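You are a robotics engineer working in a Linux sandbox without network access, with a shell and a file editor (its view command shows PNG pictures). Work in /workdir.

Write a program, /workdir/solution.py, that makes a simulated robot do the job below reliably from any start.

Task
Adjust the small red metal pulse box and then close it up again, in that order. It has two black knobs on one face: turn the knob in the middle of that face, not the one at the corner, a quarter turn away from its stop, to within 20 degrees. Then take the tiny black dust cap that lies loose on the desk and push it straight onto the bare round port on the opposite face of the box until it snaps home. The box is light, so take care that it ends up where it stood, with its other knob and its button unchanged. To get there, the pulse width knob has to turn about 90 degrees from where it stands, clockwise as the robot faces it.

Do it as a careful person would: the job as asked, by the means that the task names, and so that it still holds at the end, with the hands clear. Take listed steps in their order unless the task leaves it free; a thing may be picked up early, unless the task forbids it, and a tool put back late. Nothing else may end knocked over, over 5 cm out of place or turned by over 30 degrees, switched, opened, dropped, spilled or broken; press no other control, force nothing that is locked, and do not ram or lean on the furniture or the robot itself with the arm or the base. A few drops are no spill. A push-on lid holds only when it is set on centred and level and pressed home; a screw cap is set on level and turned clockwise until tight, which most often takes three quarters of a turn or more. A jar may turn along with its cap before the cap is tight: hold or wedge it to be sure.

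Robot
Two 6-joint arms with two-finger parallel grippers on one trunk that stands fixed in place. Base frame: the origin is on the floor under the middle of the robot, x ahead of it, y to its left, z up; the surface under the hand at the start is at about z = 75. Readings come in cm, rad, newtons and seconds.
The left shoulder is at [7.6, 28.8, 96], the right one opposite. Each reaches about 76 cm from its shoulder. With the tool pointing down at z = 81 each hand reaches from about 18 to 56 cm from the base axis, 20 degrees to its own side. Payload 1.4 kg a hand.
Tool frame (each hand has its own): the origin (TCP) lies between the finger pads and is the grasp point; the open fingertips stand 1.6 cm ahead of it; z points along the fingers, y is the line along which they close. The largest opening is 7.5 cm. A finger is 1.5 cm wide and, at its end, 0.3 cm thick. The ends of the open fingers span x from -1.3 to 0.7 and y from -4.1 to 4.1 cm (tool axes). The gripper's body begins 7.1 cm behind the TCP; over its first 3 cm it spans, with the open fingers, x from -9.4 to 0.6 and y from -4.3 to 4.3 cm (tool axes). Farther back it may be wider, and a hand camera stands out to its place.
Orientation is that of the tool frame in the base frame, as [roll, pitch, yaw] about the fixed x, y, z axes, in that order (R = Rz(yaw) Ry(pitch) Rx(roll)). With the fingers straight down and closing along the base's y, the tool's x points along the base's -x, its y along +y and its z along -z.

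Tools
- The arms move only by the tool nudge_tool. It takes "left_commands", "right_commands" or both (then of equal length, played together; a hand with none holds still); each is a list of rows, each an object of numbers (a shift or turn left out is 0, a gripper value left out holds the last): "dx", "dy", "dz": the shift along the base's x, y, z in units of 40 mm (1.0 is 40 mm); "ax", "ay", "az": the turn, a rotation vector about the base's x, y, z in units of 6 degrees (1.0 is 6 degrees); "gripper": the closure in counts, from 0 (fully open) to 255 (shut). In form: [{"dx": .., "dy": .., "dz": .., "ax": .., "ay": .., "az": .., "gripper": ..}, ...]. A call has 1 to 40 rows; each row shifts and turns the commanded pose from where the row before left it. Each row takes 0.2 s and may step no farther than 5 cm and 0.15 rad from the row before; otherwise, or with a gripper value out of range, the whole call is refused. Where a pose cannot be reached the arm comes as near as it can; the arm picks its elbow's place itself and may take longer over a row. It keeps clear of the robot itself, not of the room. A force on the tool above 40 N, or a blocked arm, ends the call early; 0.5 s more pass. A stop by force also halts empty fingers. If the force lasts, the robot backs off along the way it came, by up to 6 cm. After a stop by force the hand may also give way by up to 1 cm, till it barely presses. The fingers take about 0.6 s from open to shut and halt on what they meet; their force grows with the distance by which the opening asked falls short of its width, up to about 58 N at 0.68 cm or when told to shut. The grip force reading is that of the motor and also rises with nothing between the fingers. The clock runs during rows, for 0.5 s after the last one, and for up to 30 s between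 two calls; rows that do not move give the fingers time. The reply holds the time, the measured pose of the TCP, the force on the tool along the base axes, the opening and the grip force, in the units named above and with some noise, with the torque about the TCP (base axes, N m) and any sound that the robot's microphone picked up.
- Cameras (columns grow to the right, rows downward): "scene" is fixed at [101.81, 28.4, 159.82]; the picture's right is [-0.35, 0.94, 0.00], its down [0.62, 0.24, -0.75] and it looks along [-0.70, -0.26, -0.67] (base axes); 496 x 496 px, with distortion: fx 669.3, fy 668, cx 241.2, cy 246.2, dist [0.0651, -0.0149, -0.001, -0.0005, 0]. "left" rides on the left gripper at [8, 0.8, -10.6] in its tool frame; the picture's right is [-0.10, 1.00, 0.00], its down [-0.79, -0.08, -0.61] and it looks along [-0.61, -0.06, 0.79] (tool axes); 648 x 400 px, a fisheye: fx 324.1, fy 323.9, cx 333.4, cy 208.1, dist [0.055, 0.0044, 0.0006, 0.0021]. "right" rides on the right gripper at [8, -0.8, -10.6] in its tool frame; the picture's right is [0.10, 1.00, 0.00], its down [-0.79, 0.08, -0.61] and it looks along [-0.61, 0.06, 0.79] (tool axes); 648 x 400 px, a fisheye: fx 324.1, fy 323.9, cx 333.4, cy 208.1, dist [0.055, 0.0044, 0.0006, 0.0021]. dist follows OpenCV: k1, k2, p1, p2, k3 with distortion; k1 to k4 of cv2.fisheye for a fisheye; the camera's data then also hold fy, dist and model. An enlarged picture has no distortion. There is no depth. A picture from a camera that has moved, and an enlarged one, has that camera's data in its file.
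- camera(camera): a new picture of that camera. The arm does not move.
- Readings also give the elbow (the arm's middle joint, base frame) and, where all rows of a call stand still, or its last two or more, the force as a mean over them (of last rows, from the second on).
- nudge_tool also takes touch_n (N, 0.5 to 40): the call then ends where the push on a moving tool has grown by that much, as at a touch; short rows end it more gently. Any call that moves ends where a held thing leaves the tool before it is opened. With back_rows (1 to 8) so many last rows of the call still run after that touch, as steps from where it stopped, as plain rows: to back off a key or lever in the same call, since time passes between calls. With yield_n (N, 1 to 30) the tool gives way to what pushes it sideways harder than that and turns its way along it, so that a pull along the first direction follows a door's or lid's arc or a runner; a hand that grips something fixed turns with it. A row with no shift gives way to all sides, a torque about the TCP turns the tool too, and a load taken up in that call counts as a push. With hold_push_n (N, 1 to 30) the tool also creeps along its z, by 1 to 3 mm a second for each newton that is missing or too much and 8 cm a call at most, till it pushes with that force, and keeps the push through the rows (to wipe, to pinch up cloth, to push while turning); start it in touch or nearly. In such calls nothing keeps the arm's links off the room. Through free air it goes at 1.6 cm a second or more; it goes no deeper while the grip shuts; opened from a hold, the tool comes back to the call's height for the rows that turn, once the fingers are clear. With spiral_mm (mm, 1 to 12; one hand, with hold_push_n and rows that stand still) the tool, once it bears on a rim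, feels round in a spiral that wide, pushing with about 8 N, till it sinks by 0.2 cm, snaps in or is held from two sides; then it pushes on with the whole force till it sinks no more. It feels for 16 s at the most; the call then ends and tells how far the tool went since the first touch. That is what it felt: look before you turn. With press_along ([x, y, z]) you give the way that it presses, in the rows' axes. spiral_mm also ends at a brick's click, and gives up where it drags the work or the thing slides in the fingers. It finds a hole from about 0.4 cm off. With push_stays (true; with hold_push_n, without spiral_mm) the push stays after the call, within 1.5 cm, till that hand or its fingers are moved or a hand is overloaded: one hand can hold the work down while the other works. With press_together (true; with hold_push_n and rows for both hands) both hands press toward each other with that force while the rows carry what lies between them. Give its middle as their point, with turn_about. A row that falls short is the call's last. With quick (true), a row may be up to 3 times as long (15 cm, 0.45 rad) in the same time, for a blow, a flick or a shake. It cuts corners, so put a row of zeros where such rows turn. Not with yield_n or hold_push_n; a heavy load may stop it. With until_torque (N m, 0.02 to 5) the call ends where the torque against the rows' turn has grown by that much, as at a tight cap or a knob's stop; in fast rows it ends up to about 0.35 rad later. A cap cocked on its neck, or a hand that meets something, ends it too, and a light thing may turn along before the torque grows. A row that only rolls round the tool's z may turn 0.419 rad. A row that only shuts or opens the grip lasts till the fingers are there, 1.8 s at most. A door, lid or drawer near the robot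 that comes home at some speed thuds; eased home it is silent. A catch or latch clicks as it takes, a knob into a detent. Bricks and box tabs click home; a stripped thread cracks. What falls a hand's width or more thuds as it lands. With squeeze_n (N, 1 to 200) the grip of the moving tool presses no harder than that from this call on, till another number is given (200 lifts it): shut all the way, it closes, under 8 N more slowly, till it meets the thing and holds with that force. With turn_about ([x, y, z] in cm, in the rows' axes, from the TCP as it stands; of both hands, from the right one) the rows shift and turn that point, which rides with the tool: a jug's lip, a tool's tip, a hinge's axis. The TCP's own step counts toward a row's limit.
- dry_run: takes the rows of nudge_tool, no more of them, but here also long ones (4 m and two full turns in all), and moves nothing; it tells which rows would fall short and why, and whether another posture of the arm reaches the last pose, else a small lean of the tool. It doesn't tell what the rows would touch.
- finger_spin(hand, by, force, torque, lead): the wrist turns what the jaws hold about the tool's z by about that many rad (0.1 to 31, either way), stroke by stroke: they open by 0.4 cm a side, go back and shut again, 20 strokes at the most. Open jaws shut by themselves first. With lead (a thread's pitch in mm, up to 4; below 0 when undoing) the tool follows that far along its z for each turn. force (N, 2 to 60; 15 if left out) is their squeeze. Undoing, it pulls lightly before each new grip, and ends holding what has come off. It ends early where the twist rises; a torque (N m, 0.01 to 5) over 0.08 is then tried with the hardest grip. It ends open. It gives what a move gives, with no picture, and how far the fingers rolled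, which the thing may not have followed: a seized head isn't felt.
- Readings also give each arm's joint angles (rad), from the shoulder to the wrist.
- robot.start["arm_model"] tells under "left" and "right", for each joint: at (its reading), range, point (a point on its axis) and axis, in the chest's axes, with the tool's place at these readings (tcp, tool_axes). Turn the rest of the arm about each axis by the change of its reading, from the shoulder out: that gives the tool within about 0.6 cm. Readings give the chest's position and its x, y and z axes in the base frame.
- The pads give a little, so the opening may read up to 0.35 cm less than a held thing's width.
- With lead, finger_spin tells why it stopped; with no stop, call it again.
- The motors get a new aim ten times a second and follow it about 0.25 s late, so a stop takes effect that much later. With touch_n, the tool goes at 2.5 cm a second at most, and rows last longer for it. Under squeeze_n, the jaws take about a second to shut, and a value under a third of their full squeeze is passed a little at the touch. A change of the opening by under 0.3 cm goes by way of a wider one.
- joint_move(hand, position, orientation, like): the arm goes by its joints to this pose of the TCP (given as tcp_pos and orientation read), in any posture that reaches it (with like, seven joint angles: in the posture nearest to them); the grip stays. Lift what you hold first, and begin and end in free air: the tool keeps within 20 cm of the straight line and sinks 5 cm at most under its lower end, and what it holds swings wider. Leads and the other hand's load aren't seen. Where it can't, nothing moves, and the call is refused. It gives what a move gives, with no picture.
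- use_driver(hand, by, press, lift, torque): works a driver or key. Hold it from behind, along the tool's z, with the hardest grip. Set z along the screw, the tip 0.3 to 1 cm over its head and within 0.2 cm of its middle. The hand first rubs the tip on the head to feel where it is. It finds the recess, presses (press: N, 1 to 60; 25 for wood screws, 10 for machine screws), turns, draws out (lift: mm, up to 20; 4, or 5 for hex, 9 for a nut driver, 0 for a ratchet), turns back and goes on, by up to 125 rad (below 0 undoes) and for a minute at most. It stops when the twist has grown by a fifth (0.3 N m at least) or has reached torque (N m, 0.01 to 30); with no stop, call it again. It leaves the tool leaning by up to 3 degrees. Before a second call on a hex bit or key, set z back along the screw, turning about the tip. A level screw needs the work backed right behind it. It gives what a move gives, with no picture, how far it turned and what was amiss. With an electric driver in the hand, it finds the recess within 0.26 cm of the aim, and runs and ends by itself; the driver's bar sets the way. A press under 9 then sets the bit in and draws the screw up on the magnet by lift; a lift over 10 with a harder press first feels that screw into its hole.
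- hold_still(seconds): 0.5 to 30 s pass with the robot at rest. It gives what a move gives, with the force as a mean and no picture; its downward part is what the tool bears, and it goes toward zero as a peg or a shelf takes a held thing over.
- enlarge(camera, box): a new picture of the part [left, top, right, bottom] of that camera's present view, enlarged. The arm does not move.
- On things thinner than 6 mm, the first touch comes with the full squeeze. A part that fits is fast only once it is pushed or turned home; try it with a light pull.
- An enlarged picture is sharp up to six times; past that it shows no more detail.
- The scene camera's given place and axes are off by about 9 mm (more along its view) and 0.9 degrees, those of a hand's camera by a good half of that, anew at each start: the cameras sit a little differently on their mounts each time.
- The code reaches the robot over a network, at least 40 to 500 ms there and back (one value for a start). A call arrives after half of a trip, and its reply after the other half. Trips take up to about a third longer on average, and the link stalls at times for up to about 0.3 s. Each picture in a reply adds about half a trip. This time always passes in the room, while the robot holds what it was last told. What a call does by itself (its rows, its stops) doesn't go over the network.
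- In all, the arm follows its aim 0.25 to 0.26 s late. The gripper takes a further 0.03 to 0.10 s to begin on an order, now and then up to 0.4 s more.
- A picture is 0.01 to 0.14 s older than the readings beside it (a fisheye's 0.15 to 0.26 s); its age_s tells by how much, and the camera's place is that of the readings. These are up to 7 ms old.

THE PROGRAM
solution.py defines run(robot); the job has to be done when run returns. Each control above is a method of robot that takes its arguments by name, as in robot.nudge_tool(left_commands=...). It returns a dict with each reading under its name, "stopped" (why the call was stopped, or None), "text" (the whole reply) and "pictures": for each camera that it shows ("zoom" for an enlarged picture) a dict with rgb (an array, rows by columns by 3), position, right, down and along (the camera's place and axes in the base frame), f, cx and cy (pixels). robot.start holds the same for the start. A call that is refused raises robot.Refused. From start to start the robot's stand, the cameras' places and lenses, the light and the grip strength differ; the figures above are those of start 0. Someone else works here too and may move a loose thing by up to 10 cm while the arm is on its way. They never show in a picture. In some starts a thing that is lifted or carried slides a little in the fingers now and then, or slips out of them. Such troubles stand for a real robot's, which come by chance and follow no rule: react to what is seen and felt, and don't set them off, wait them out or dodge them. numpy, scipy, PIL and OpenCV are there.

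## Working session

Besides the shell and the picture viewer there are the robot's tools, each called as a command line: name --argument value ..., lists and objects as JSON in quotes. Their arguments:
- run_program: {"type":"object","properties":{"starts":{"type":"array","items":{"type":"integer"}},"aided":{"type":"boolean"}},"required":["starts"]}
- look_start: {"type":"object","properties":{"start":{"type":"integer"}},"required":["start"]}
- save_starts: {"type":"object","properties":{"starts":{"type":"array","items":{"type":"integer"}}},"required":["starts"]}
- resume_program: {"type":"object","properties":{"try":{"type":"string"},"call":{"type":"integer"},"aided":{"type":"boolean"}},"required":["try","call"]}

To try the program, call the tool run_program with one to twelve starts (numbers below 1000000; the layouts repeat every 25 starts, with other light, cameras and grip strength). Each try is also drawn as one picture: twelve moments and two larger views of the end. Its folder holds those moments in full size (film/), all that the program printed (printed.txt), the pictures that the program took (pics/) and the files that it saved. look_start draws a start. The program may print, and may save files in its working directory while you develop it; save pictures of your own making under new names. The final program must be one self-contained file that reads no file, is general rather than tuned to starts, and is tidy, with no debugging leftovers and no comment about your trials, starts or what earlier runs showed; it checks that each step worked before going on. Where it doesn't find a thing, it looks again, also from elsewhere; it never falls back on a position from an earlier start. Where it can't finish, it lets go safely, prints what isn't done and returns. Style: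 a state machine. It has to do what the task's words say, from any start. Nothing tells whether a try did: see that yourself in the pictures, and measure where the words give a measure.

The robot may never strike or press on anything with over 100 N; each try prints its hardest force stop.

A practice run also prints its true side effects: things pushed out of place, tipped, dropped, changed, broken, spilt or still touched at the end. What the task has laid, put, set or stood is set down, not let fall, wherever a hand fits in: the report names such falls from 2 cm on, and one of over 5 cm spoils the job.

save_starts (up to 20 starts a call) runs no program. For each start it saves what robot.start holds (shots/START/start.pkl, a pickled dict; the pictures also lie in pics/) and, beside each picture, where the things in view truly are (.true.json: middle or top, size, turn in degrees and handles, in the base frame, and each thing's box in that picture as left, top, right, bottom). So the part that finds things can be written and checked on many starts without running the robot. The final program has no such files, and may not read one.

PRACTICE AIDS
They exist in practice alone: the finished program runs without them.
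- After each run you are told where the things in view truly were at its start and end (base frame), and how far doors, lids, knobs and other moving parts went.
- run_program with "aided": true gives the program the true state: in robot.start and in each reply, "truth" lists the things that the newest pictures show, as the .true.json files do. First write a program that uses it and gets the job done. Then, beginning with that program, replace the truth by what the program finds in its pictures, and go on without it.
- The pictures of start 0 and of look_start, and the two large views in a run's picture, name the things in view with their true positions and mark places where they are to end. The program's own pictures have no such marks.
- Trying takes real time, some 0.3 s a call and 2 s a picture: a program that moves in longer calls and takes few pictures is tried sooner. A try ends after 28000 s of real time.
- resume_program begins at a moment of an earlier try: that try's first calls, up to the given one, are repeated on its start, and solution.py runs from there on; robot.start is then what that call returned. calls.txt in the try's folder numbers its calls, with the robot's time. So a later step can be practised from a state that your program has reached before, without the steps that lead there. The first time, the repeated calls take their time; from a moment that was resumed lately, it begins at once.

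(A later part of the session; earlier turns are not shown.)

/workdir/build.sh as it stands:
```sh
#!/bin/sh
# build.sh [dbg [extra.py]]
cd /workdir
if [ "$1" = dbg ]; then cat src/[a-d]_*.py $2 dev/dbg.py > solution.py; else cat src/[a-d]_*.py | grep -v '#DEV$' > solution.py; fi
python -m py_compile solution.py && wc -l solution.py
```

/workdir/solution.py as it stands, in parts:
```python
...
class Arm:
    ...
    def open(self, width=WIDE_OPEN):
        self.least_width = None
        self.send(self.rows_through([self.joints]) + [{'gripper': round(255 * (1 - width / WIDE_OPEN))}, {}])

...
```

```bash
cd /workdir && ./build.sh && wc -l solution.py && grep -n "#DEV\|dbg\|truth" solution.py; python -c "import ast;ast.parse(open('solution.py').read())"; sed -n 1,330p solution.py
```

```text
1104 solution.py
1104 solution.py
"""Turn the pulse box's middle knob a quarter turn, then push the dust cap onto its port.

The right hand holds the box and tilts it toward the left hand, which works on it. The arms'
readings are too coarse for parts this small, so every approach is steered by the hand cameras:
models of the box, the cap and the fingers are fitted to the edges in enlarged pictures.
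Lengths are in cm. A pose "in the hand" is given in that hand's tool frame.
"""
import time
from collections import Counter
from contextlib import suppress

import cv2
import numpy as np
from scipy.ndimage import gaussian_filter1d, map_coordinates
from scipy.spatial.transform import Rotation


# ---------------------------------------------------------------- geometry

def turn(vector):
    return Rotation.from_rotvec(np.array(vector, float)).as_matrix()


def turn_of(matrix):
    return Rotation.from_matrix(matrix).as_rotvec()


def spin(x=0.0, y=0.0, z=0.0):
    """Turn by so many degrees about the fixed x, y and z axes, in that order."""
    return Rotation.from_euler('xyz', [x, y, z], degrees=True).as_matrix()


def size(vector):
    return float(np.linalg.norm(vector))


def wrap(angle):
    return (angle + 180) % 360 - 180


class Pose:
    def __init__(self, p=(0, 0, 0), R=np.eye(3)):
        self.p, self.R = np.array(p, float), np.array(R, float)

    def __call__(self, points):
        return np.asarray(points, float) @ self.R.T + self.p

    def __matmul__(self, other):
        return Pose(self(other.p), self.R @ other.R)

    def inv(self):
        return Pose(-self.R.T @ self.p, self.R.T)

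    def moved(self, shift):
        return Pose(self.p + shift, self.R)

    def stepped(self, step):
        return self @ Pose(step[:3], turn(step[3:]))

    def step_to(self, other):
        change = self.inv() @ other
        return np.r_[change.p, turn_of(change.R)]

    def gap_to(self, other):
        """Distance in cm and angle in degrees."""
        step = self.step_to(other)
        return size(step[:3]), np.degrees(size(step[3:]))


WIDE_OPEN = 7.5
UP = np.array([0.0, 0.0, 1.0])
DOWN = np.diag([-1.0, 1.0, -1.0])


# ---------------------------------------------------------------- shapes, each a list of convex parts

def slab(x, width, height, corner):
    """A rectangle with round corners, across x."""
    arc = np.linspace(0, np.pi / 2, 5)
    quarter = np.c_[width / 2 - corner + corner * np.cos(arc), height / 2 - corner + corner * np.sin(arc)]
    rim = np.concatenate([quarter * signs for signs in ((1, 1), (-1, 1), (-1, -1), (1, -1))])
    return np.c_[np.full(len(rim), x), rim]


def lathe(centre, *profile):
    """A round part along x through (y, z) = centre, from (x, radius) pairs."""
    arc = np.linspace(0, 2 * np.pi, 32, endpoint=False)
    return np.concatenate([np.c_[np.full(len(arc), x), centre[0] + r * np.cos(arc), centre[1] + r * np.sin(arc)]
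                           for x, r in profile])


def block(xs, ys, zs):
    return np.array([[x, y, z] for x in xs for y in ys for z in zs], float)


def both_sides(finger, opening):
    return [(part + [0, opening / 2, 0]) * [1, side, 1] for side in (-1, 1) for part in finger]


def fingertips(opening):
    """Pad and shell of the last 2 cm of both fingers, in the hand."""
    ball = 0.129 * np.array([[np.cos(a) * np.cos(b), np.sin(b), np.sin(a) * np.cos(b)]
                             for a in np.radians([0, 30, 60, 90, 135]) for b in np.radians([-30, 0, 25, 50, 75, 90])])
    pad = np.array([[x, y, z] for x, z in ((0.507, 1.576), (-0.562, 1.576), (-2.34, -0.424), (0.507, -0.424))
                    for y in (0.004, 0.15)])
    shell = np.r_[ball + [0.471, 0.196, 1.471], ball + [0.471, 0.548, -0.529],
                  [[-0.5, 0.196, 1.5], [-2.4, 0.196, -0.4]]]
    return both_sides([pad, shell], opening)


def fingers(opening):
    """Rough hulls of the whole fingers, in the hand: what they hide."""
    tip = block((-0.6, 0.6), (0, 0.35), [1.6])
    waist = block((-3.3, 0.6), (0, 0.85), [-1.4])
    root = block((-8, 0.6), (0, 2.4), [-6])
    return both_sides([np.r_[tip, waist], np.r_[waist, root]], opening)


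# The box's frame has its origin in the middle, x toward the port, y toward the corner knob and z up.
BOX_LENGTH, BOX_WIDTH, BOX_HEIGHT = 4.317, 5.3, 2.298
BOX = np.concatenate([slab(end * BOX_LENGTH / 2, BOX_WIDTH, BOX_HEIGHT, 0.26) for end in (-1, 1)])
KNOB_END, PORT_END = -1, 1
PANELS = {end: slab(end * 2.135, 5.109, 2.088, 0.06) for end in (KNOB_END, PORT_END)}
MIDDLE_KNOB, CORNER_KNOB = np.array([-3.19, 0.07, 0.05]), np.array([-3.19, 1.7, 0.05])
PORT = np.array([3.35, -1.59, 0.055])
FITTINGS = {KNOB_END: [lathe(knob[1:], (-2.15, 0.53), (knob[0], 0.48)) for knob in (MIDDLE_KNOB, CORNER_KNOB)],
            PORT_END: [lathe(PORT[1:], (2.15, 0.42), (PORT[0], 0.355)), lathe((-0.4, 0.05), (2.15, 0.36), (2.9, 0.25))]}

# The cap's frame has its origin between the ends of its two legs, x toward its head and y toward a leg.
CAP_WIDTH = 0.9
CAP = [lathe((0, 0), (0.7, 0.422), (0.85, 0.45), (1.035, 0.45), (1.1, 0.405)),
       lathe((0, 0), (0.496, 0.422), (0.85, 0.422)),
       block((0, 0.6), (0.38, 0.44), (-0.145, 0.145)),
       block((0, 0.6), (-0.38, -0.44), (-0.145, 0.145))]
CAP_BODY = np.array([0.8, 0.0, 0.0])


# ---------------------------------------------------------------- fitting shapes to pictures

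REACHES = (26, 18, 14, 10, 8, 5, 4, 3)       # pixels within which edges are sought, round by round


def score_of(fit):
    return fit[1]


class View:
    """A picture without distortion, and the pose of its camera."""

    def __init__(self, picture, camera):
        self.rgb, self.camera = picture['rgb'].astype(np.float32), camera
        self.f, self.centre = picture['f'], np.array([picture['cx'], picture['cy']])
        red, green, blue = cv2.split(cv2.GaussianBlur(self.rgb, (0, 0), 0.8))
        self.redness = (red - 2 * green + blue) / 5
        self.tint = 150 * self.redness / (red + green + blue + 20)
        self.darkness = -25 * red / (np.median(red) + 12)

    def project(self, points):
        local = (points - self.camera.p) @ self.camera.R
        return local[..., :2] / np.maximum(local[..., 2:], 0.5) * self.f + self.centre

    def shows(self, pixels, margin=5):
        return ((pixels > margin) & (pixels < np.array(self.rgb.shape[1::-1]) - 1 - margin)).all(-1)

    def sample(self, image, points):
        pixels = self.project(points)
        return map_coordinates(image, [pixels[..., 1], pixels[..., 0]], order=1, mode='nearest')

    def paint(self, parts, scale):
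        mask = np.zeros([round(n * scale) for n in self.rgb.shape[:2]], np.uint8)
        for part in parts:
            pixels = np.clip((self.project(part) + 0.5) * scale - 0.5, -4000, 4000)
            cv2.fillConvexPoly(mask, cv2.convexHull((pixels * 16).astype(np.int32)), 1, shift=4)
        return mask > 0


def hull_of(pixels):
    """The closed ring of the hull's corners, the outward normals of its sides and their lengths."""
    ring = cv2.convexHull(pixels.astype(np.float32), returnPoints=False)[:, 0]
    ring = np.r_[ring, ring[0]]
    sides = np.diff(pixels[ring], axis=0)
    lengths = np.linalg.norm(sides, axis=1) + 1e-9
    return ring, np.c_[sides[:, 1], -sides[:, 0]] / lengths[:, None], lengths


def outside_by(pixels, shape):
    ring, normals, _ = hull_of(shape)
    return (pixels @ normals.T - (shape[ring[:-1]] * normals).sum(1)).max(1)


def outline(view, pose, parts, hiding=(), gap=4.0):
    """Points along the visible silhouette of the parts, and their outward normals in the picture."""
    shapes = [view.project(pose(part)) for part in parts]
    screens = [view.project(part) for part in hiding]
    found = []
    for part, shape in zip(parts, shapes):
        ring, normals, lengths = hull_of(shape)
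        way = np.r_[0, np.cumsum(lengths)]
        marks = np.arange(gap / 2, min(way[-1], 6000), gap)
        side = np.searchsorted(way, marks) - 1
        share = ((marks - way[side]) / lengths[side])[:, None]
        points = part[ring[side]] * (1 - share) + part[ring[side + 1]] * share
        pixels = view.project(pose(points))
        keep = view.shows(pixels)
        for other, margin in [(s, 0.3) for s in shapes if s is not shape] + [(s, 3) for s in screens]:
            keep &= outside_by(pixels, other) > margin
        found.append((points[keep], normals[side][keep]))
    return tuple(np.concatenate(column) for column in zip(*found))


def find_edges(image, pixels, normals, reach):
    """Where the image falls most steeply along each normal, and a weight for how clear that fall is."""
    along = np.arange(-reach - 3, reach + 3.01, 0.5)
    at = pixels[:, None] + normals[:, None] * along[None, :, None]
    fall = -2 * gaussian_filter1d(map_coordinates(image, [at[..., 1], at[..., 0]], order=1, mode='nearest'),
                                  2, axis=1, order=1, mode='nearest')
    merit = fall * np.exp(-0.5 * (along / reach) ** 2)
    merit[:, 1:-1][(fall[:, 1:-1] < fall[:, :-2]) | (fall[:, 1:-1] < fall[:, 2:])] = -1
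    merit[:, :6] = merit[:, -6:] = -1
    rows, best = np.arange(len(pixels)), np.clip(merit.argmax(1), 1, len(along) - 2)
    before, peak, after = (fall[rows, best + k] for k in (-1, 0, 1))
    offset = along[best] + 0.25 * np.clip((before - after) / np.minimum(before - 2 * peak + after, -1e-6), -1, 1)
    return pixels + normals * offset[:, None], np.where(merit[rows, best] > 0, np.clip(peak - 0.35, 0, 1), 0)


def align(pose, sights, reaches, spread):
    """Pull a pose onto the edges in one or more pictures.

    A sight is a view, the image to search, and a function that gives the outline to expect at a
    pose. spread tells how far the first pose may be off, along (cm) and about (degrees) its axes.
    Returns the pose and the share of the outline that lies on an edge.
    """
    first, firmness = pose, 1 / (np.array(spread) * np.r_[1, 1, 1, np.radians([1, 1, 1])]) ** 2
    for reach in reaches:
        marks, weights = [], []
        for view, image, trace in sights:
            points, normals = trace(pose)
            if len(points):
                edge, weight = find_edges(image, view.project(pose(points)), normals, reach)
                marks.append((view, points, normals, edge))
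                weights.append(weight)
        if sum(map(len, weights)) < 12:
            return pose, 0.0
        weights, noise = np.concatenate(weights), reach / 2.5

        def misses(trial):
            return np.concatenate([((v.project(trial(p)) - edge) * n).sum(1) for v, p, n, edge in marks])

        for _ in range(2):
            miss = misses(pose)
            slope = np.stack([(misses(pose.stepped(e * 1e-4)) - miss) / 1e-4 for e in np.eye(6)], 1)
            trust = weights / (1 + (miss / noise) ** 2) ** 2 / noise ** 2
            pose = pose.stepped(-np.linalg.solve(slope.T @ (slope * trust[:, None]) + np.diag(firmness),
                                                 slope.T @ (trust * miss) + firmness * first.step_to(pose)))
    return pose, float(np.mean(weights * (np.abs(misses(pose)) < 1.2)))


def slide(view, pose, image, parts, reach, hiding=(), scale=0.25):
    """Shift a pose across the view, by up to reach, to where the image is highest inside the parts.

    Returns the pose and by how much the image is higher there than just around them.
    """
    small = cv2.resize(image, None, fx=scale, fy=scale, interpolation=cv2.INTER_AREA)
    hidden = view.paint(hiding, scale)
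    small = np.where(hidden, 0, small - np.median(small)).astype(np.float32)
    inner = view.paint([pose(part) for part in parts], scale)
    around = (cv2.dilate(inner.astype(np.uint8), np.ones((9, 9), np.uint8)) > 0) & ~inner
    if not inner.any() or not around.any():
        return pose, -np.inf
    left, top, width, height = cv2.boundingRect((inner | around).astype(np.uint8))
    pattern = (inner / inner.sum() - around / around.sum()).astype(np.float32)[top:top + height, left:left + width]
    depth = view.camera.inv()(pose.p)[2]
    pad = int(reach / depth * view.f * scale) + 1
    area = cv2.copyMakeBorder(small, pad, pad, pad, pad, cv2.BORDER_REPLICATE)[top:top + height + 2 * pad,
                                                                               left:left + width + 2 * pad]
    _, contrast, _, at = cv2.minMaxLoc(cv2.matchTemplate(area, pattern, cv2.TM_CCORR))
    return pose.moved(view.camera.R @ np.r_[(np.array(at) - pad) / scale * depth / view.f, 0]), contrast


def fit_fingers(view):
    """Where the wide open fingers appear in the hand's frame, and the score of the poorer one."""
    def sight(parts):
        def trace(pose):
            points, normals = outline(view, pose, parts, gap=2)
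            near_tip = points[:, 2] > -0.1
            return points[near_tip], normals[near_tip]
        return view, view.darkness, trace

    tips, fits = fingertips(WIDE_OPEN), []
    sights = [sight(tips[:2]), sight(tips[2:])]
    for farther in np.arange(-2, 2.1, 0.4):
        seed, _ = slide(view, Pose(view.camera.R[:, 2] * farther), view.darkness, tips, 1.8, scale=0.5)
        pose, _ = align(seed, sights, (10, 8, 6, 4, 3, 3), (1, 1, 1, 0.1, 0.1, 0.1))
        fits.append((pose, min(align(pose, [one], [3], [1e-4] * 6)[1] for one in sights)))
    return max(fits, key=score_of)


def ends_in_view(view, box):
    ahead = box.inv()(view.camera.p)[0]
    return [end for end in (KNOB_END, PORT_END) if end * ahead > 3.2]


def fit_box(view, guesses, hiding=(), holder=(), reach=0.0):
    """Fit the box near the guesses: as they are, or searched that far across and along the view.

    hiding: parts in front of it, in the view's frame; holder: fingers on it, in its own frame.
    """
    def trace(box):
        ends, eye = ends_in_view(view, box), box.inv()(view.camera.p)
        screens = list(hiding) + [box(part) for end in ends for part in FITTINGS[end]]
        screens += [box(part) for part in holder if part[0, 1] * eye[1] > 0]
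        points, normals = outline(view, box, [BOX], screens, gap=5)
        if ends and 0 < abs(eye[2]) - BOX_HEIGHT / 2 < 0.1 * size(eye):     # a face seen edge-on has no clear outline
            clear = points[:, 2] * np.sign(eye[2]) < BOX_HEIGHT / 2 - 0.1
            points, normals = points[clear], normals[clear]
        for end in ends:
            rim, outward = outline(view, box, [PANELS[end]], screens, gap=5)
            points, normals = np.r_[points, rim], np.r_[normals, -outward]
        return points, normals

    def nearer(box, share):
        return box.moved(share * (view.camera.p - box.p))

    def shaken(box, angle):
        return [box] + [seed for sign in (-1, 1) for seed in [nearer(box, sign * 0.43 * angle)] +
                        [box.stepped(np.r_[0, 0, 0, sign * angle * axis]) for axis in np.eye(3)]]

    def best(seeds, reaches, image=view.tint):
        return max((align(seed, [(view, image, trace)], reaches, (1, 1, 1, 6, 6, 6)) for seed in seeds), key=score_of)
```

```bash
cd /workdir && sed -n 330,720p solution.py
```

```text
    if reach:
        seeds = [slide(view, nearer(guess, share), np.clip(view.tint, 4, 11), [BOX], reach, hiding)
                 for guess in guesses for share in (-0.16, -0.08, 0, 0.08, 0.16)]
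        guesses = [seed for seed, _ in sorted(seeds, key=score_of, reverse=True)[:6]]
    box = max((best(guesses, REACHES[skipped:]) for skipped in (0, 3)), key=score_of)[0]
    for angle in (0.14, 0.1):
        box = best(shaken(box, angle), REACHES[1:])[0]
    return best(shaken(box, 0.03), (8, 5, 3, 3, 2, 2), view.redness)


def fit_cap(view, guess, spread, hiding):
    sight = view, view.darkness, lambda cap: outline(view, cap, CAP, hiding, gap=3)
    return align(guess, [sight], (10, 7, 5, 4, 3, 3), spread)


def knob_evidence(view, box, hiding):
    """How dark the picture is where the knobs should show; tells the box's two ends apart."""
    knobs = view.paint([box(part) for part in FITTINGS[KNOB_END]], 1)
    knobs &= ~view.paint([box(BOX)] + list(hiding), 1)
    return float(np.mean(view.darkness[knobs] > -14)) if knobs.sum() > 40 else 0.5


def read_pointer(view, box, knob):
    """A knob's white line, in degrees clockwise from the box's top, or None."""
    across, up = np.meshgrid(*[np.arange(-0.7, 0.701, 0.02)] * 2)
    face = view.sample(view.rgb[..., 1], box(knob + np.dstack([0 * up, -across, up])))
    lines = cv2.morphologyEx(cv2.GaussianBlur(face, (0, 0), 1), cv2.MORPH_TOPHAT, np.ones((9, 9), np.uint8))
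    lines[np.hypot(across, up) > 0.52] = 0
    _, labels = cv2.connectedComponents((lines > 0.5 * lines.max()).astype(np.uint8))
    line = labels == labels.flat[lines.argmax()]
    if lines.max() < 12 or line.sum() < 12:
        return None
    points = np.c_[across[line], up[line]]
    middle = np.average(points, axis=0, weights=lines[line])
    spreads, axes = np.linalg.eigh(np.cov(points.T, aweights=lines[line]))
    way = axes[:, 1] * np.sign(axes[:, 1] @ middle)
    if spreads[1] < 4 * spreads[0] or size(middle - 0.26 * way) > 0.16:
        return None
    return float(np.degrees(np.arctan2(*way)))


# ---------------------------------------------------------------- searching the desk

DESK = 75.0
PLAN_STEP = 0.1
PLAN_X, PLAN_Y = np.meshgrid(np.arange(15, 70, PLAN_STEP), np.arange(-40, 40, PLAN_STEP), indexing='ij')


def red_patches(plan):
    """Middles of the red patches that are about as large as the box, the largest first."""
    red, green, blue = cv2.split(cv2.GaussianBlur(plan, (0, 0), 1.5))
    mask = ((red - 2 * green + blue > 25) & (red > 1.9 * green)).astype(np.uint8)
    mask = cv2.morphologyEx(mask, cv2.MORPH_OPEN, np.ones((9, 9), np.uint8))
    _, _, stats, middles = cv2.connectedComponentsWithStats(mask)
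    areas = stats[1:, cv2.CC_STAT_AREA] * PLAN_STEP ** 2
    cells = [tuple(middles[1 + k, ::-1].astype(int)) for k in np.argsort(-areas) if 4 < areas[k] < 90]
    return [np.array([PLAN_X[cell], PLAN_Y[cell]]) for cell in cells]


def dark_spots(plan):
    """Middles of the small dark spots with bare desk around them, the clearest first."""
    red = plan[..., 0]
    spot, smooth = cv2.GaussianBlur(red, (0, 0), 2), cv2.GaussianBlur(red, (0, 0), 1.5)
    ring = np.sort([np.roll(smooth, (round(14 * np.cos(a)), round(14 * np.sin(a))), (0, 1))
                    for a in np.linspace(0, 2 * np.pi, 20, endpoint=False)], axis=0)
    merit = ((ring[0] + ring[4]) / 2 - spot) / (ring[10] + 15)
    peaks = (merit > 0.15) & (merit == cv2.dilate(merit, np.ones((21, 21), np.uint8))) & (spot > 1)
    cells = sorted(map(tuple, np.argwhere(peaks)), key=lambda cell: -merit[cell])
    return [np.array([PLAN_X[cell], PLAN_Y[cell]]) for cell in cells]


# ---------------------------------------------------------------- the arms

class Trouble(Exception):
    """A step did not work."""


SETBACKS = (Trouble, ValueError, cv2.error)     # the last two come from a picture that cannot be fitted


class Linkage:
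    """An arm's kinematics, from the robot's own model."""
    MOVING = [0, 1, 3, 4, 5, 6]

    def __init__(self, start, name):
        model, chest = start['arm_model'][name], Pose(start['chest position'], np.array(start['chest axes']).T)
        self.rest, self.limits = np.array(model['at'])[self.MOVING], np.array(model['range'])[self.MOVING]
        self.chest, self.points = chest.p, chest(np.array(model['point'])[self.MOVING])
        axes = np.array(model['axis'])[self.MOVING] @ chest.R.T
        self.axes = axes / np.linalg.norm(axes, axis=1)[:, None]
        self.tool = Pose(chest(model['tcp']), turn(turn_of(chest.R @ np.array(model['tool_axes']).T)))

    def chain(self, joints):
        """The tool's pose, the joints' axes and a point on each axis."""
        frame, axes, points = Pose(), [], []
        for axis, point, angle in zip(self.axes, self.points, joints - self.rest):
            axes.append(frame.R @ axis)
            points.append(frame(point))
            rotation = turn(axis * angle)
            frame = frame @ Pose(point - rotation @ point, rotation)
        return frame @ self.tool, np.array(axes), np.array(points)

    def forward(self, joints):
        """The tool's pose and the Jacobian."""
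        tool, axes, points = self.chain(joints)
        return tool, np.r_[np.cross(axes, tool.p - points).T, axes.T]

    def inverse(self, goal, joints=None):
        """The joint angles for a pose, or None."""
        joints, scale = self.rest if joints is None else joints, np.array([1, 1, 1, 20, 20, 20.0])
        for _ in range(40):
            tool, jacobian = self.forward(joints)
            miss, jacobian = np.r_[goal.p - tool.p, turn_of(goal.R @ tool.R.T)] * scale, jacobian * scale[:, None]
            if size(miss) < 1e-3:
                return joints
            step = np.linalg.solve(jacobian.T @ jacobian + 1e-3 * np.eye(6), jacobian.T @ miss)
            joints = joints + step * min(1, 0.3 / max(np.abs(step).max(), 1e-9))
        return None

    def leeway(self, goal):
        """Degrees that the tightest joint has to spare at a pose.

        A stretched elbow counts as tight, and so does a wrist that comes close to the trunk.
        """
        joints = self.inverse(goal)
        if joints is None:
            return -180.0
        spare = np.r_[joints - self.limits[:, 0], self.limits[:, 1] - joints, joints[2] - 0.5]
        x, y, z = self.chain(joints)[2][3] - self.chest
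        return min(np.degrees(spare.min()), 5 * (size([x, y, max(z + 6, 0)]) - 17))


class Arm:
    """One arm with its gripper and its camera. All moves are relative to the present reading."""
    FRICTION = np.array([3.3, 12, 6, 5, 5.5, 5]) / 1000     # rad that a joint's command must lead by to move it

    def __init__(self, rig, name, side):
        self.rig, self.name, self.side, self.linkage = rig, name, side, Linkage(rig.robot.start, name)
        self.lens = rig.robot.start['pictures'][name]
        axes = np.c_[self.lens['right'], self.lens['down'], self.lens['along']]
        self.listed_mount = self.tool.inv() @ Pose(self.lens['position'], turn(turn_of(axes)))
        self.mount = self.listed_mount     # the camera in the hand
        self.lead = np.zeros(6)            # how far each joint's command stands ahead of its reading
        self.least_width = None            # while it holds a thing: the opening below which that is lost

    @property
    def tool(self):
        reading = self.rig.reading
        return Pose(reading[self.name + '_tcp_pos'], spin(*np.degrees(reading[self.name + '_orientation'])))

    @property
    def width(self):
        return self.rig.reading[self.name + '_width']

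    @property
    def joints(self):
        read = np.array(self.rig.reading[self.name + '_joint angles'])[Linkage.MOVING]
        exact = self.linkage.inverse(self.tool, read)
        return read if exact is None else exact

    def joints_at(self, goal):
        if self.linkage.leeway(goal) < -12:
            raise Trouble(f'the {self.name} arm cannot reach {goal.p.round(1)}')
        return self.linkage.inverse(goal)

    def send(self, rows, **options):
        """Play rows; tells whether a touch that was asked for ended them."""
        for first in range(0, len(rows), 40):
            stopped = self.rig.move(**{self.name + '_commands': rows[first:first + 40]}, **options)
            if stopped and 'touch_n' in options:
                return True
            if stopped:
                raise Trouble(f'the {self.name} arm was {stopped}')
        return False

    def rows_through(self, commands):
        """The rows that take the command from where it stands through a list of joint angles."""
        poses = [self.linkage.forward(joints)[0] for joints in [self.joints + self.lead] + commands]
        self.lead = np.zeros(6)
        steps = [np.r_[(b.p - a.p) / 4, np.degrees(turn_of(b.R @ a.R.T)) / 6] for a, b in zip(poses, poses[1:])]
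        return [dict(zip(('dx', 'dy', 'dz', 'ax', 'ay', 'az'), step.tolist())) for step in steps]

    def drive(self, path, **options):
        """Go through a list of joint angles. Each joint that moves is led by its friction; the others stay slack."""
        start = last = self.joints
        moving = np.abs(np.array(path) - start).max(0) > 0.002
        lead, commands = self.lead * moving, []
        for joints in np.where(moving, path, start):
            lead = np.where(np.abs(joints - last) > 1e-4, np.sign(joints - last) * self.FRICTION, lead)
            commands.append(joints + lead)
            last = joints
        if not self.send(self.rows_through(commands), **options):
            short = np.where(moving & (np.abs(last - start) < 0.05), last - self.joints, 0)
            self.lead = np.clip(lead + short, -self.FRICTION, self.FRICTION)

    def line(self, goal, stride=1.0, **options):
        """A straight move, in rows of at most that many cm."""
        start = self.tool
        shift, rotation = goal.p - start.p, turn_of(goal.R @ start.R.T)
        rows = int(max(size(shift) / stride, size(rotation) / 0.07)) + 2
        self.drive([self.joints_at(Pose(start.p + shift * t, turn(rotation * t) @ start.R))
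                    for t in np.linspace(0, 1, rows + 1)[1:]], **options)

    def sweep(self, goal):
        """A longer move, along which the joints turn evenly."""
        first, last = self.joints, self.joints_at(goal)
        self.drive(np.linspace(first, last, int(np.abs(last - first).sum() / 0.11) + 3)[1:])
        if self.tool.gap_to(goal)[0] > 3:
            raise Trouble(f'the {self.name} arm stopped short of {goal.p.round(1)}')

    def rise(self, height):
        if self.tool.p[2] < DESK + height - 1:
            self.line(self.tool.moved((DESK + height - self.tool.p[2]) * UP))

    def make_room(self, point):
        """Move aside if the other hand is to work at a point nearby."""
        if size(self.tool.p[:2] - point[:2]) < 20:
            self.rise(8)
            self.sweep(Pose([33, point[1] + 25 * self.side, DESK + 13], DOWN))

    def guide(self, point, miss, way, advance=0.0, twist=(0, 0, 0)):
        """Steer a point of the hand; all is given in the hand's frame.

        The whole arm advances it along the way and twists the hand about it. The miss across the way is
        made up by the wrist alone, whose short levers give much finer steps than shoulder and elbow do.
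        """
        joints = self.joints
        tool, jacobian = self.linkage.forward(joints)
        turns = tool.R.T @ jacobian[3:]
        shifts = tool.R.T @ jacobian[:3] + np.cross(turns.T, point).T
        across = np.eye(3) - np.outer(way, way)
        levers = across @ shifts
        pair = max(([3, 5], [4, 5]), key=lambda two: size(np.cross(*levers[:, two].T)))
        change = np.linalg.solve(np.r_[shifts, turns], np.r_[way * advance, twist])
        change[pair] += np.linalg.lstsq(levers[:, pair], across @ miss, rcond=None)[0]
        rows = int(max(np.abs(change).max() / 0.04, abs(advance) / 0.4)) + 2
        self.drive(np.linspace(joints, joints + change, rows + 1)[1:])

    def open(self, width=WIDE_OPEN):
        self.least_width = None
        self.send(self.rows_through([self.joints]) + [{'gripper': round(255 * (1 - width / WIDE_OPEN))}, {}])

    def close(self, force):
        self.send(self.rows_through([self.joints]) + [{'gripper': 255}, {}, {}], squeeze_n=force)

    def pixels_of(self, points):
        """Where points in the hand's frame lie in the whole fisheye picture."""
        local, lens = self.mount.inv()(points), self.lens
        radius = np.maximum(np.linalg.norm(local[..., :2], axis=-1, keepdims=True), 1e-9)
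        angle = np.arctan2(radius, local[..., 2:])
        angle = angle * np.polyval(np.r_[lens['dist'][3::-1], 1], angle ** 2)
        return local[..., :2] / radius * angle * [lens['f'], lens['fy']] + [lens['cx'], lens['cy']]

    def look(self, point, radius):
        """An enlarged view, in the hand's frame, of that many cm around a point."""
        height, width = self.lens['rgb'].shape[:2]
        half = int(np.clip(self.lens['f'] * radius / size(point - self.mount.p), width / 12, height / 2 - 1))
        u, v = np.clip(self.pixels_of(np.array(point, float)), half, [width - half, height - half]).astype(int).tolist()
        time.sleep(0.35)
        reply = self.rig.ask('enlarge', camera=self.name, box=[u - half, v - half, u + half, v + half])
        return View(reply['pictures']['zoom'], self.mount)

    def survey(self, height):
        """The whole picture, redrawn as a plan of the plane at that height (see PLAN_X and PLAN_Y)."""
        time.sleep(0.35)
        picture = self.rig.ask('camera', camera=self.name)['pictures'][self.name]['rgb'].astype(np.float32)
        points = self.tool.inv()(np.dstack([PLAN_X, PLAN_Y, np.full_like(PLAN_X, height)]))
        pixels = self.pixels_of(points).astype(np.float32)
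        pixels[self.mount.inv()(points)[..., 2] < 3] = -1
        return cv2.remap(picture, pixels, None, cv2.INTER_LINEAR, borderValue=0)


class Rig:
    """The robot, its newest reading, what it has heard and its two arms."""

    def __init__(self, robot):
        self.robot, self.reading, self.sounds = robot, robot.start, ''
        self.left, self.right = Arm(self, 'left', 1), Arm(self, 'right', -1)

    def ask(self, control, **arguments):
        try:
            reply = getattr(self.robot, control)(**arguments)
        except self.robot.Refused as refusal:
            raise Trouble(f'{control} was refused: {refusal}') from None
        self.sounds += ''.join(line for line in reply['text'].splitlines() if line.startswith('heard'))
        return reply

    def move(self, **arguments):
        """One call of nudge_tool; returns why it was stopped, if it was."""
        self.reading = self.ask('nudge_tool', **arguments)
        for arm in (self.right, self.left):
            if arm.least_width is not None and arm.width < arm.least_width:
                arm.least_width = None
                raise Trouble(f'the {arm.name} hand lost what it held')
        return self.reading['stopped']


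# ---------------------------------------------------------------- the job

BOX_GRASP = Pose([-0.3, 0, 0.8], DOWN)                                   # the right tool in the box's frame
CAP_GRASP = np.array([0.66, 0.0, 0.0])                                   # the left fingertips in the cap's frame
FACING_KNOBS = np.array([[0, 0, 1], [1, 0, 0], [0, 1, 0]], float)        # the left tool's axes in the box's frame
STANDING = np.array([[0, 1, 0], [0, 0, 1], [1, 0, 0]], float)            # a cap on its legs, in the base frame
FINGERTIP = np.array([0.0, 0.0, 1.6])
AHEAD = np.array([0.0, 0.0, 1.0])
STAGE_HEIGHT, STAGE_TILT = 3.9, 35                                       # how the box is held up for the left hand
QUARTER_TURN, STROKE = 90, 47
SEATED = 0.77                                                            # how far the cap goes over the port
VIEWPOINTS = [(34, 10), (42, 18), (35, -2), (26, 18), (26, 0)]           # ahead, and to a hand's own side
GOOD_FIT = 0.64
MOST_VISITS, MOST_SETBACKS = 8, 14


def at_knob(roll, back=0.0):
    """The left tool on the middle knob, or drawn back from it, in the box's frame."""
    return Pose(MIDDLE_KNOB, FACING_KNOBS @ spin(z=roll)) @ Pose([-0.12, 0, -1.05 - back])


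def at_port(held_cap, gap):
    """The left tool with the cap that far before the port and the fingers clear of the button, in the box's frame."""
    along = held_cap.R[:, 0]
    across = np.cross([0, 1, 0], along) / size(np.cross([0, 1, 0], along))
    return Pose(PORT + [gap, 0, 0], spin(8)) @ Pose(held_cap.p, np.c_[along, across, np.cross(along, across)]).inv()


class Job:
    """The state machine. Each state is a method that checks its own work and returns the next state."""

    def __init__(self, robot):
        self.rig = Rig(robot)
        self.left, self.right = self.rig.left, self.rig.right
        self.box = None          # where the box stands on the desk, by the right arm's readings
        self.home = None         # where it belongs
        self.held_box = None     # the box in the right hand
        self.skew = Pose()       # takes the right arm's readings to the left arm's
        self.cap = None          # where the cap is on the desk, by the left arm's readings
        self.held_cap = None     # the cap in the left hand
        self.pointer = self.knob_goal = None
        self.left_at_box = self.knob_turned = self.cap_on = False
        self.box_home = True

    def run(self):
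        state, visits, setbacks = self.choose, Counter(), 0
        while state:
            try:
                visits[state] += 1
                if visits[state] > MOST_VISITS:
                    raise Trouble(f'{state.__name__} makes no headway')
                state = state()
            except SETBACKS as trouble:
                print(f'Setback: {trouble}.')
                visits.clear()
                setbacks += 1
                state = self.regroup if setbacks <= MOST_SETBACKS else self.give_up

    def choose(self):
        if self.box is None:
            return self.find_box
        if self.held_cap is not None:
            return self.take_box if self.knob_turned else self.put_cap_back
        if not self.knob_turned or not self.box_home:
            return self.take_box
        return self.inspect if self.cap_on else self.find_cap

    def regroup(self):
        """After a setback: the left hand clear, the box on the desk, and a fresh look for it."""
        self.leave_box()
        if self.left.least_width is None:
            self.held_cap = None
            self.left.open(max(self.left.width, 2.4))
            self.left.rise(8)
        if self.right.least_width is not None:
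            return self.put_box
        self.right.open()
        self.right.rise(10)
        self.box = self.held_box = None
        return self.choose

    def give_up(self):
        """Set down what is held, lift the hands clear and tell what is left."""
        with suppress(*SETBACKS):
            self.leave_box()
        for arm, set_down in ((self.right, self.put_box), (self.left, self.put_cap_back)):
            with suppress(*SETBACKS):
                if arm.least_width is not None:
                    set_down()
            with suppress(*SETBACKS):
                arm.open()
                arm.rise(10)
        steps = {'turning the knob': self.knob_turned, 'pushing the cap on': self.cap_on,
```

```bash
cd /workdir && sed -n 720,1120p solution.py
```

```text
        steps = {'turning the knob': self.knob_turned, 'pushing the cap on': self.cap_on,
                 'putting the box back': self.box_home, 'the last check': False}
        print('Not done: ' + ', '.join(step for step, done in steps.items() if not done) + '.')

    def inspect(self):
        """The last look: the box in its place, with the cap on its port."""
        right = self.right
        right.sweep(self.box @ Pose([2, 0, 6], DOWN))
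        view = self.see_standing_box()
        seat = right.tool.inv() @ self.box @ Pose(PORT - [SEATED, 0, 0])
        hiding = fingers(right.width) + [right.tool.inv()(self.box(BOX))]
        score = max(fit_cap(view, seat @ Pose(R=spin(roll)), (0.08, 0.08, 0.08, 20, 2, 2), hiding)[1]
                    for roll in (0, 45, 90, 135))
        right.rise(12)
        self.cap_on = score > 0.3
        if not self.cap_on:
            raise Trouble('the cap is not on the port')
        print('The knob is turned, the cap is on and the box is in its place.')

    # ---- looking

    def look_from(self, viewpoint, arm, other):
        ahead, aside = viewpoint
        place = [ahead, aside * arm.side, DESK + 16]
        other.make_room(place)
        arm.sweep(Pose(place, DOWN))

    def calibrate(self, arm):
        """Correct the camera's listed place by where it sees its own fingertips."""
        if arm.mount is not arm.listed_mount:
            return
        arm.open()
        start = arm.tool
        for shift in ((0, 0, 0), (-3, 0, 1), (0, 2, 2), (0, -2, 2), (-5, 3, 4), (3, 0, 4)):
            if any(shift):
                arm.line(start.moved(shift))
            offset, score = fit_fingers(arm.look([0, 0, 1], 6))
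            if score > 0.7:
                arm.mount = offset.inv() @ arm.listed_mount
                return
        raise Trouble(f'the {arm.name} camera does not show its fingertips clearly')

    def see_box(self, arm, guess, radius, holder=()):
        """The box in that hand's frame, found near a guess, and the view that shows it."""
        view, hiding = arm.look(guess.p, radius), fingers(arm.width)
        box, score = fit_box(view, [guess], hiding, holder)
        if score < 0.75:
            ray = (guess.p - arm.mount.p) / size(guess.p - arm.mount.p)
            guesses = [Pose(guess.p, turn(ray * angle) @ guess.R) for angle in (0, -0.17, 0.17)]
            box, score = max((box, score), fit_box(view, guesses, hiding, holder, radius / 2), key=score_of)
        if score < GOOD_FIT:
            raise Trouble(f'the {arm.name} camera does not show the box clearly')
        return box, view

    def see_standing_box(self, radius=4.8):
        box, view = self.see_box(self.right, self.right.tool.inv() @ self.box, radius)
        self.box = self.right.tool @ box
        return view

    def see_held_box(self):
        self.held_box = self.see_box(self.right, self.held_box, 4.8)[0]

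    def presented_box(self):
        """The box in the left hand's frame, by the readings."""
        return self.left.tool.inv() @ self.skew @ self.right.tool @ self.held_box

    def see_presented_box(self, radius=4.2):
        holder = [self.held_box.inv()(part) for part in fingers(BOX_WIDTH)]
        box, view = self.see_box(self.left, self.presented_box(), radius, holder)
        self.skew = self.left.tool @ box @ (self.right.tool @ self.held_box).inv()
        return view

    def check_knobs(self, view):
        """From the right hand around the box: the knobs face it, and a turned knob has stayed so."""
        box = self.right.tool.inv() @ self.box
        if knob_evidence(view, box, fingers(self.right.width)) < 0.5:
            raise Trouble('the knobs are not at the expected end of the box')
        pointer = read_pointer(view, box, MIDDLE_KNOB)
        if self.knob_turned and pointer is not None and abs(wrap(self.knob_goal - pointer)) > 15:
            self.knob_turned = False
            raise Trouble('the knob has moved')

    # ---- the left hand at the box

    def come_to_box(self, goal):
        """Bring the left tool to a pose in the box's frame that leaves room for the readings' errors."""
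        self.left.rise(8)
        self.left_at_box = True
        self.left.sweep(self.left.tool @ self.presented_box() @ goal)
        self.see_presented_box(6.5)

    def line_up(self, goal, within):
        """Bring the left tool to a pose in the box's frame, still clear of the box, looking after each move."""
        for _ in range(6):
            self.left.line(self.left.tool @ self.presented_box() @ goal)
            view = self.see_presented_box()
            distance, angle = (self.presented_box() @ goal).gap_to(Pose())
            if distance < within and angle < 3:
                return view
        raise Trouble('the left hand does not settle in front of the box')

    def leave_box(self):
        if self.left_at_box:
            self.left_at_box = False
            if self.left.least_width is None and self.left.width < 1.5:
                self.left.open(1.9)
            self.left.line(self.left.tool @ Pose(-5 * AHEAD), 0.7)
            self.left.make_room(self.home.p)

    # ---- the box

    def find_box(self):
        right = self.right
        for viewpoint in [None] + VIEWPOINTS:
            if viewpoint:
                self.look_from(viewpoint, right, self.left)
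            for xy in red_patches(right.survey(DESK + 2))[:3]:
                to_hand = right.tool.inv()
                guesses = [to_hand @ Pose([*xy, DESK + BOX_HEIGHT / 2], spin(z=yaw)) for yaw in range(0, 180, 15)]
                view, hiding = right.look(guesses[0].p, 7), fingers(right.width)
                box, score = fit_box(view, guesses, hiding, reach=3)
                box = max(box, box @ Pose(R=spin(z=180)), key=lambda way: knob_evidence(view, way, hiding))
                box, score = fit_box(view, [box], hiding)
                if score > 0.6:
                    self.box = right.tool @ box
                    return self.choose
        raise Trouble('the box was not found')

    def take_box(self):
        right = self.right
        self.left.make_room(self.box.p)
        right.sweep(self.box @ Pose(7 * UP, DOWN))
        self.calibrate(right)
        self.see_standing_box(6)
        right.line(self.box @ BOX_GRASP.moved(2.8 * UP))
        self.see_standing_box()
        if self.home is None or (self.box_home and self.box.gap_to(self.home)[0] > 2):     # someone else has moved it
            self.home = self.box
        self.box_home = False
        for _ in range(4):
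            right.line(self.box @ BOX_GRASP, 0.6, touch_n=12)
            view = self.see_standing_box()
            if (np.abs((self.box.inv() @ right.tool).p - BOX_GRASP.p) < [0.45, 0.45, 0.25]).all():
                break
        else:
            raise Trouble('the right hand does not get round the box')
        self.check_knobs(view)
        self.held_box = right.tool.inv() @ self.box
        right.close(200)
        if abs(right.width - BOX_WIDTH) > 0.4:
            raise Trouble('the box is not in the fingers')
        right.least_width = BOX_WIDTH - 0.8
        right.line(right.tool.moved(2.4 * UP), 0.6)
        if not self.knob_turned:
            return self.present_knobs
        return self.put_box if self.held_cap is None else self.present_port

    def present(self, attitudes, works):
        """Hold the box over its place, turned so that both arms have the most joint travel to spare."""
        def leeway(box):
            return min([self.right.linkage.leeway(box @ self.held_box.inv())] +
                       [self.left.linkage.leeway(box @ tool) for tool in works])

        self.check_grip()
        stage = max((Pose(self.home.p + STAGE_HEIGHT * UP, attitude) for attitude in attitudes), key=leeway)
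        self.right.sweep(stage @ self.held_box.inv())
        self.check_grip()

    def check_grip(self):
        self.see_held_box()
        if self.held_box.inv().p[2] > 1.7:
            raise Trouble('the box slid down in the fingers')

    def put_box(self):
        right = self.right
        self.leave_box()
        right.sweep(self.home.moved(2.6 * UP) @ self.held_box.inv())
        with suppress(Trouble):
            self.see_held_box()
        right.line(self.home.moved(0.8 * UP) @ self.held_box.inv())
        for _ in range(3):
            right.line(self.home.moved(-1.2 * UP) @ self.held_box.inv(), 0.3, touch_n=5)
            self.box = right.tool @ self.held_box
            if self.box.p[2] < self.home.p[2] + 0.4:
                break
        right.open()
        self.held_box = None
        view = self.see_standing_box()
        distance, angle = self.box.gap_to(self.home)
        self.box_home = distance < 1 and angle < 6
        self.check_knobs(view)
        right.rise(8)
        return self.choose

    # ---- the knob

    def present_knobs(self):
        self.calibrate(self.left)
        self.present([spin(roll, STAGE_TILT, yaw) for yaw in range(-80, -49, 10) for roll in (-10, -5, 0)],
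                     [at_knob(-STROKE / 2), at_knob(STROKE / 2), at_knob(0, 6)])
        self.left.open(1.9)
        self.come_to_box(at_knob(0, 6))
        return self.read_knob

    def read_knob(self):
        view = self.line_up(at_knob(-STROKE / 2, 1.6), 0.45)
        self.pointer = read_pointer(view, self.presented_box(), MIDDLE_KNOB)
        if self.pointer is None:
            raise Trouble("the knob's line cannot be read")
        if self.knob_goal is None:
            self.knob_goal = self.pointer + QUARTER_TURN
        self.knob_turned = abs(wrap(self.knob_goal - self.pointer)) < 6
        return self.put_box if self.knob_turned else self.turn_knob

    def turn_knob(self):
        """One stroke; a short one keeps the fingers clear of the corner knob."""
        left, stroke = self.left, np.clip(wrap(self.knob_goal - self.pointer), -STROKE, STROKE)
        roll = -STROKE / 2 - min(stroke, 0)
        if stroke < 0:
            self.line_up(at_knob(roll, 1.6), 0.45)
        for _ in range(8):
            miss = (self.presented_box() @ at_knob(roll)).p
            if size(miss[:2]) < 0.2 and abs(miss[2]) < 0.25:
                break
            may_advance = size(miss[:2]) < 0.3 and abs(miss[2]) > 0.2
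            left.guide(FINGERTIP, miss, AHEAD, min(miss[2], 0.9) if may_advance else 0)
            self.see_presented_box()
        else:
            raise Trouble('the fingers do not get round the knob')
        left.close(15)
        if not 0.7 < left.width < 1.2:
            raise Trouble('the knob is not in the fingers')
        start, pivot = left.tool, Pose([self.presented_box()(MIDDLE_KNOB)[0], 0, 0])
        left.drive([left.joints_at(start @ pivot @ Pose(R=spin(z=angle)) @ pivot.inv())
                    for angle in np.linspace(0, stroke, 16)[1:]])
        left.open(1.9)
        left.line(left.tool @ Pose(-1.8 * AHEAD), 0.5)
        return self.read_knob

    # ---- the cap

    def see_cap(self, guesses, radius):
        """The cap on the desk, found near one of the guesses, or None."""
        left = self.left
        guesses = [left.tool.inv() @ guess for guess in guesses]
        view, hiding = left.look(guesses[0](CAP_BODY), radius), fingers(left.width)
        dark, fits = np.clip(view.darkness, -22, -10), []
        for guess in guesses:
            for share in (-0.08, 0, 0.08):
                seed, _ = slide(view, guess.moved(share * (view.camera.p - guess.p)), dark, CAP, radius / 2, hiding)
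                fits.append(fit_cap(view, seed, (1, 1, 1, 20, 3, 3), hiding))
        cap, score = max(fits, key=score_of)
        return left.tool @ cap if score > GOOD_FIT else None

    def track_cap(self, radius):
        self.cap = self.see_cap([self.cap], radius)
        if self.cap is None:
            raise Trouble('the cap is no longer where it was')

    def see_held_cap(self, guesses):
        """Tells whether the cap shows clearly in the fingers, at a guess or else slid along its axis from one."""
        view, hiding = self.left.look(guesses[0].p, 2.4), fingertips(CAP_WIDTH)
        guesses = [guess.moved([0, -guess(CAP_BODY)[1], 0]) for guess in guesses]
        for slips in ([0], np.arange(-0.3, 0.31, 0.06)):
            cap, score = max((fit_cap(view, guess @ Pose([slip, 0, 0]), (0.1, 0.1, 0.1, 20, 5, 5), hiding)
                              for guess in guesses for slip in slips), key=score_of)
            if score > GOOD_FIT:
                self.held_cap = cap
                return True
        return False

    def find_cap(self):
        left = self.left
        left.rise(8)
        left.open()
        for viewpoint in VIEWPOINTS:
            self.look_from(viewpoint, left, self.right)
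            for xy in dark_spots(left.survey(DESK + 0.6))[:4]:
                self.cap = self.see_cap([Pose([*xy, DESK], spin(z=yaw) @ STANDING) for yaw in range(0, 180, 30)], 3)
                if self.cap:
                    return self.take_cap
        raise Trouble('the cap was not found')

    def take_cap(self):
        left = self.left

        def grasp(attitude, above):
            upright = turn(np.cross(UP, self.cap.R[:, 0]))
            return Pose(self.cap(CAP_GRASP + [above, 0, 0]), upright @ attitude) @ Pose(-FINGERTIP)

        def merit(attitude):
            """Well within reach first, then with the cap's legs away from the fingers."""
            return min(left.linkage.leeway(grasp(attitude, 0)), left.linkage.leeway(grasp(attitude, 4)), 12) - \
                6 * abs(attitude[:, 1] @ self.cap.R[:, 1]) - 8 * size(attitude[:2, 2])

        attitude = max((spin(y=-lean, z=yaw) @ DOWN for lean in (20, 30) for yaw in range(-75, 76, 15)), key=merit)
        self.right.make_room(self.cap.p)
        left.open(2.4)
        left.sweep(grasp(attitude, 4))
        self.track_cap(4)
        left.line(grasp(attitude, 1.3))
        for _ in range(12):
            self.track_cap(2.4)
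            cap = left.tool.inv() @ self.cap
            miss, way = cap(CAP_GRASP) - FINGERTIP, -cap.R[:, 0]
            ahead = miss @ way
            aside = miss - ahead * way
            if abs(ahead) < 0.13 and abs(aside[1]) < 0.12 and size(aside) < 0.25:
                break
            if size(aside) > 0.5:
                left.line(grasp(attitude, max(ahead, 0.8)))
            else:
                left.guide(FINGERTIP, aside, way, 0.8 * ahead if abs(ahead) > 0.1 else 0)
        else:
            raise Trouble('the fingers do not get round the cap')
        left.close(30)
        if not 0.55 < left.width < 1.05:
            raise Trouble('the cap is not in the fingers')
        self.held_cap, left.least_width = cap, 0.4
        settling = cap.step_to(left.tool.inv() @ self.cap)
        left.line(left.tool.moved(1.5 * UP), 0.5)
        clear = self.see_held_cap([cap.stepped(share * settling) for share in np.linspace(0, 1, 5)])
        return self.choose if clear else self.put_cap_back

    def put_cap_back(self):
        left = self.left
        self.right.make_room(self.cap.p)
        left.sweep(self.cap.moved(3 * UP) @ self.held_cap.inv())
        left.line(self.cap.moved(-0.3 * UP) @ self.held_cap.inv(), 0.3, touch_n=4)
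        left.open(2.4)
        self.held_cap = None
        left.rise(8)
        return self.choose

    def present_port(self):
        self.present([spin(roll, -STAGE_TILT, yaw) for yaw in range(100, 131, 10) for roll in (-10, 0, 10)],
                     [at_port(self.held_cap, -1), at_port(self.held_cap, 6)])
        self.come_to_box(at_port(self.held_cap, 6))
        self.line_up(at_port(self.held_cap, 2.5), 0.8)
        return self.push_cap

    def push_cap(self):
        """Ease the cap on in small steps, keeping it centred and straight; back off where it misses or jams."""
        left = self.left
        self.see_held_cap([self.held_cap])
        self.line_up(at_port(self.held_cap, 1.1), 0.4)
        self.rig.sounds, holder = '', self.right.tool
        for _ in range(30):
            box = self.presented_box()
            cap = box.inv() @ self.held_cap
            gap, *aside = cap.p - PORT
            toward_leg, between_legs = np.abs(aside @ cap.R[1:, 1:])
            missed = (gap < 0 and (toward_leg > 0.27 or between_legs > 0.6)) or (gap < -0.55 and size(aside) > 0.3)
            jammed = self.right.tool.gap_to(holder)[0] > 0.55
            if missed or jammed:
                break
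            if gap > -0.1:
                centred = size(aside) < 0.08 + 0.3 * max(gap - 0.1, 0)
            else:
                centred = toward_leg < 0.15 and between_legs < 0.08
            miss, way = -box.R[:, 1:] @ np.where(np.abs(aside) > 0.03, aside, 0), -box.R[:, 0]
            if centred:
                slant = turn_of((box @ at_port(self.held_cap, 0)).R)
                left.guide(self.held_cap.p, miss, way, max(0.15, gap / 2.5), 0.7 * slant / max(1, size(slant) / 0.085))
            else:
                left.guide(self.held_cap.p, miss, way)
            self.see_presented_box()
            if 'snap' in self.rig.sounds:
                return self.let_go_of_cap
        left.line(left.tool @ Pose(box.R[:, 0] * (1.2 - gap)), 0.4)
        return self.push_cap

    def let_go_of_cap(self):
        left = self.left
        left.open(1.9)
        self.held_cap = None
        left.line(left.tool @ Pose(self.presented_box().R[:, 0] * 1.5), 0.5)
        if 'pop' in self.rig.sounds:
            raise Trouble('the cap came off again')
        self.cap_on = True
        return self.put_box


def run(robot):
    Job(robot).run()
```

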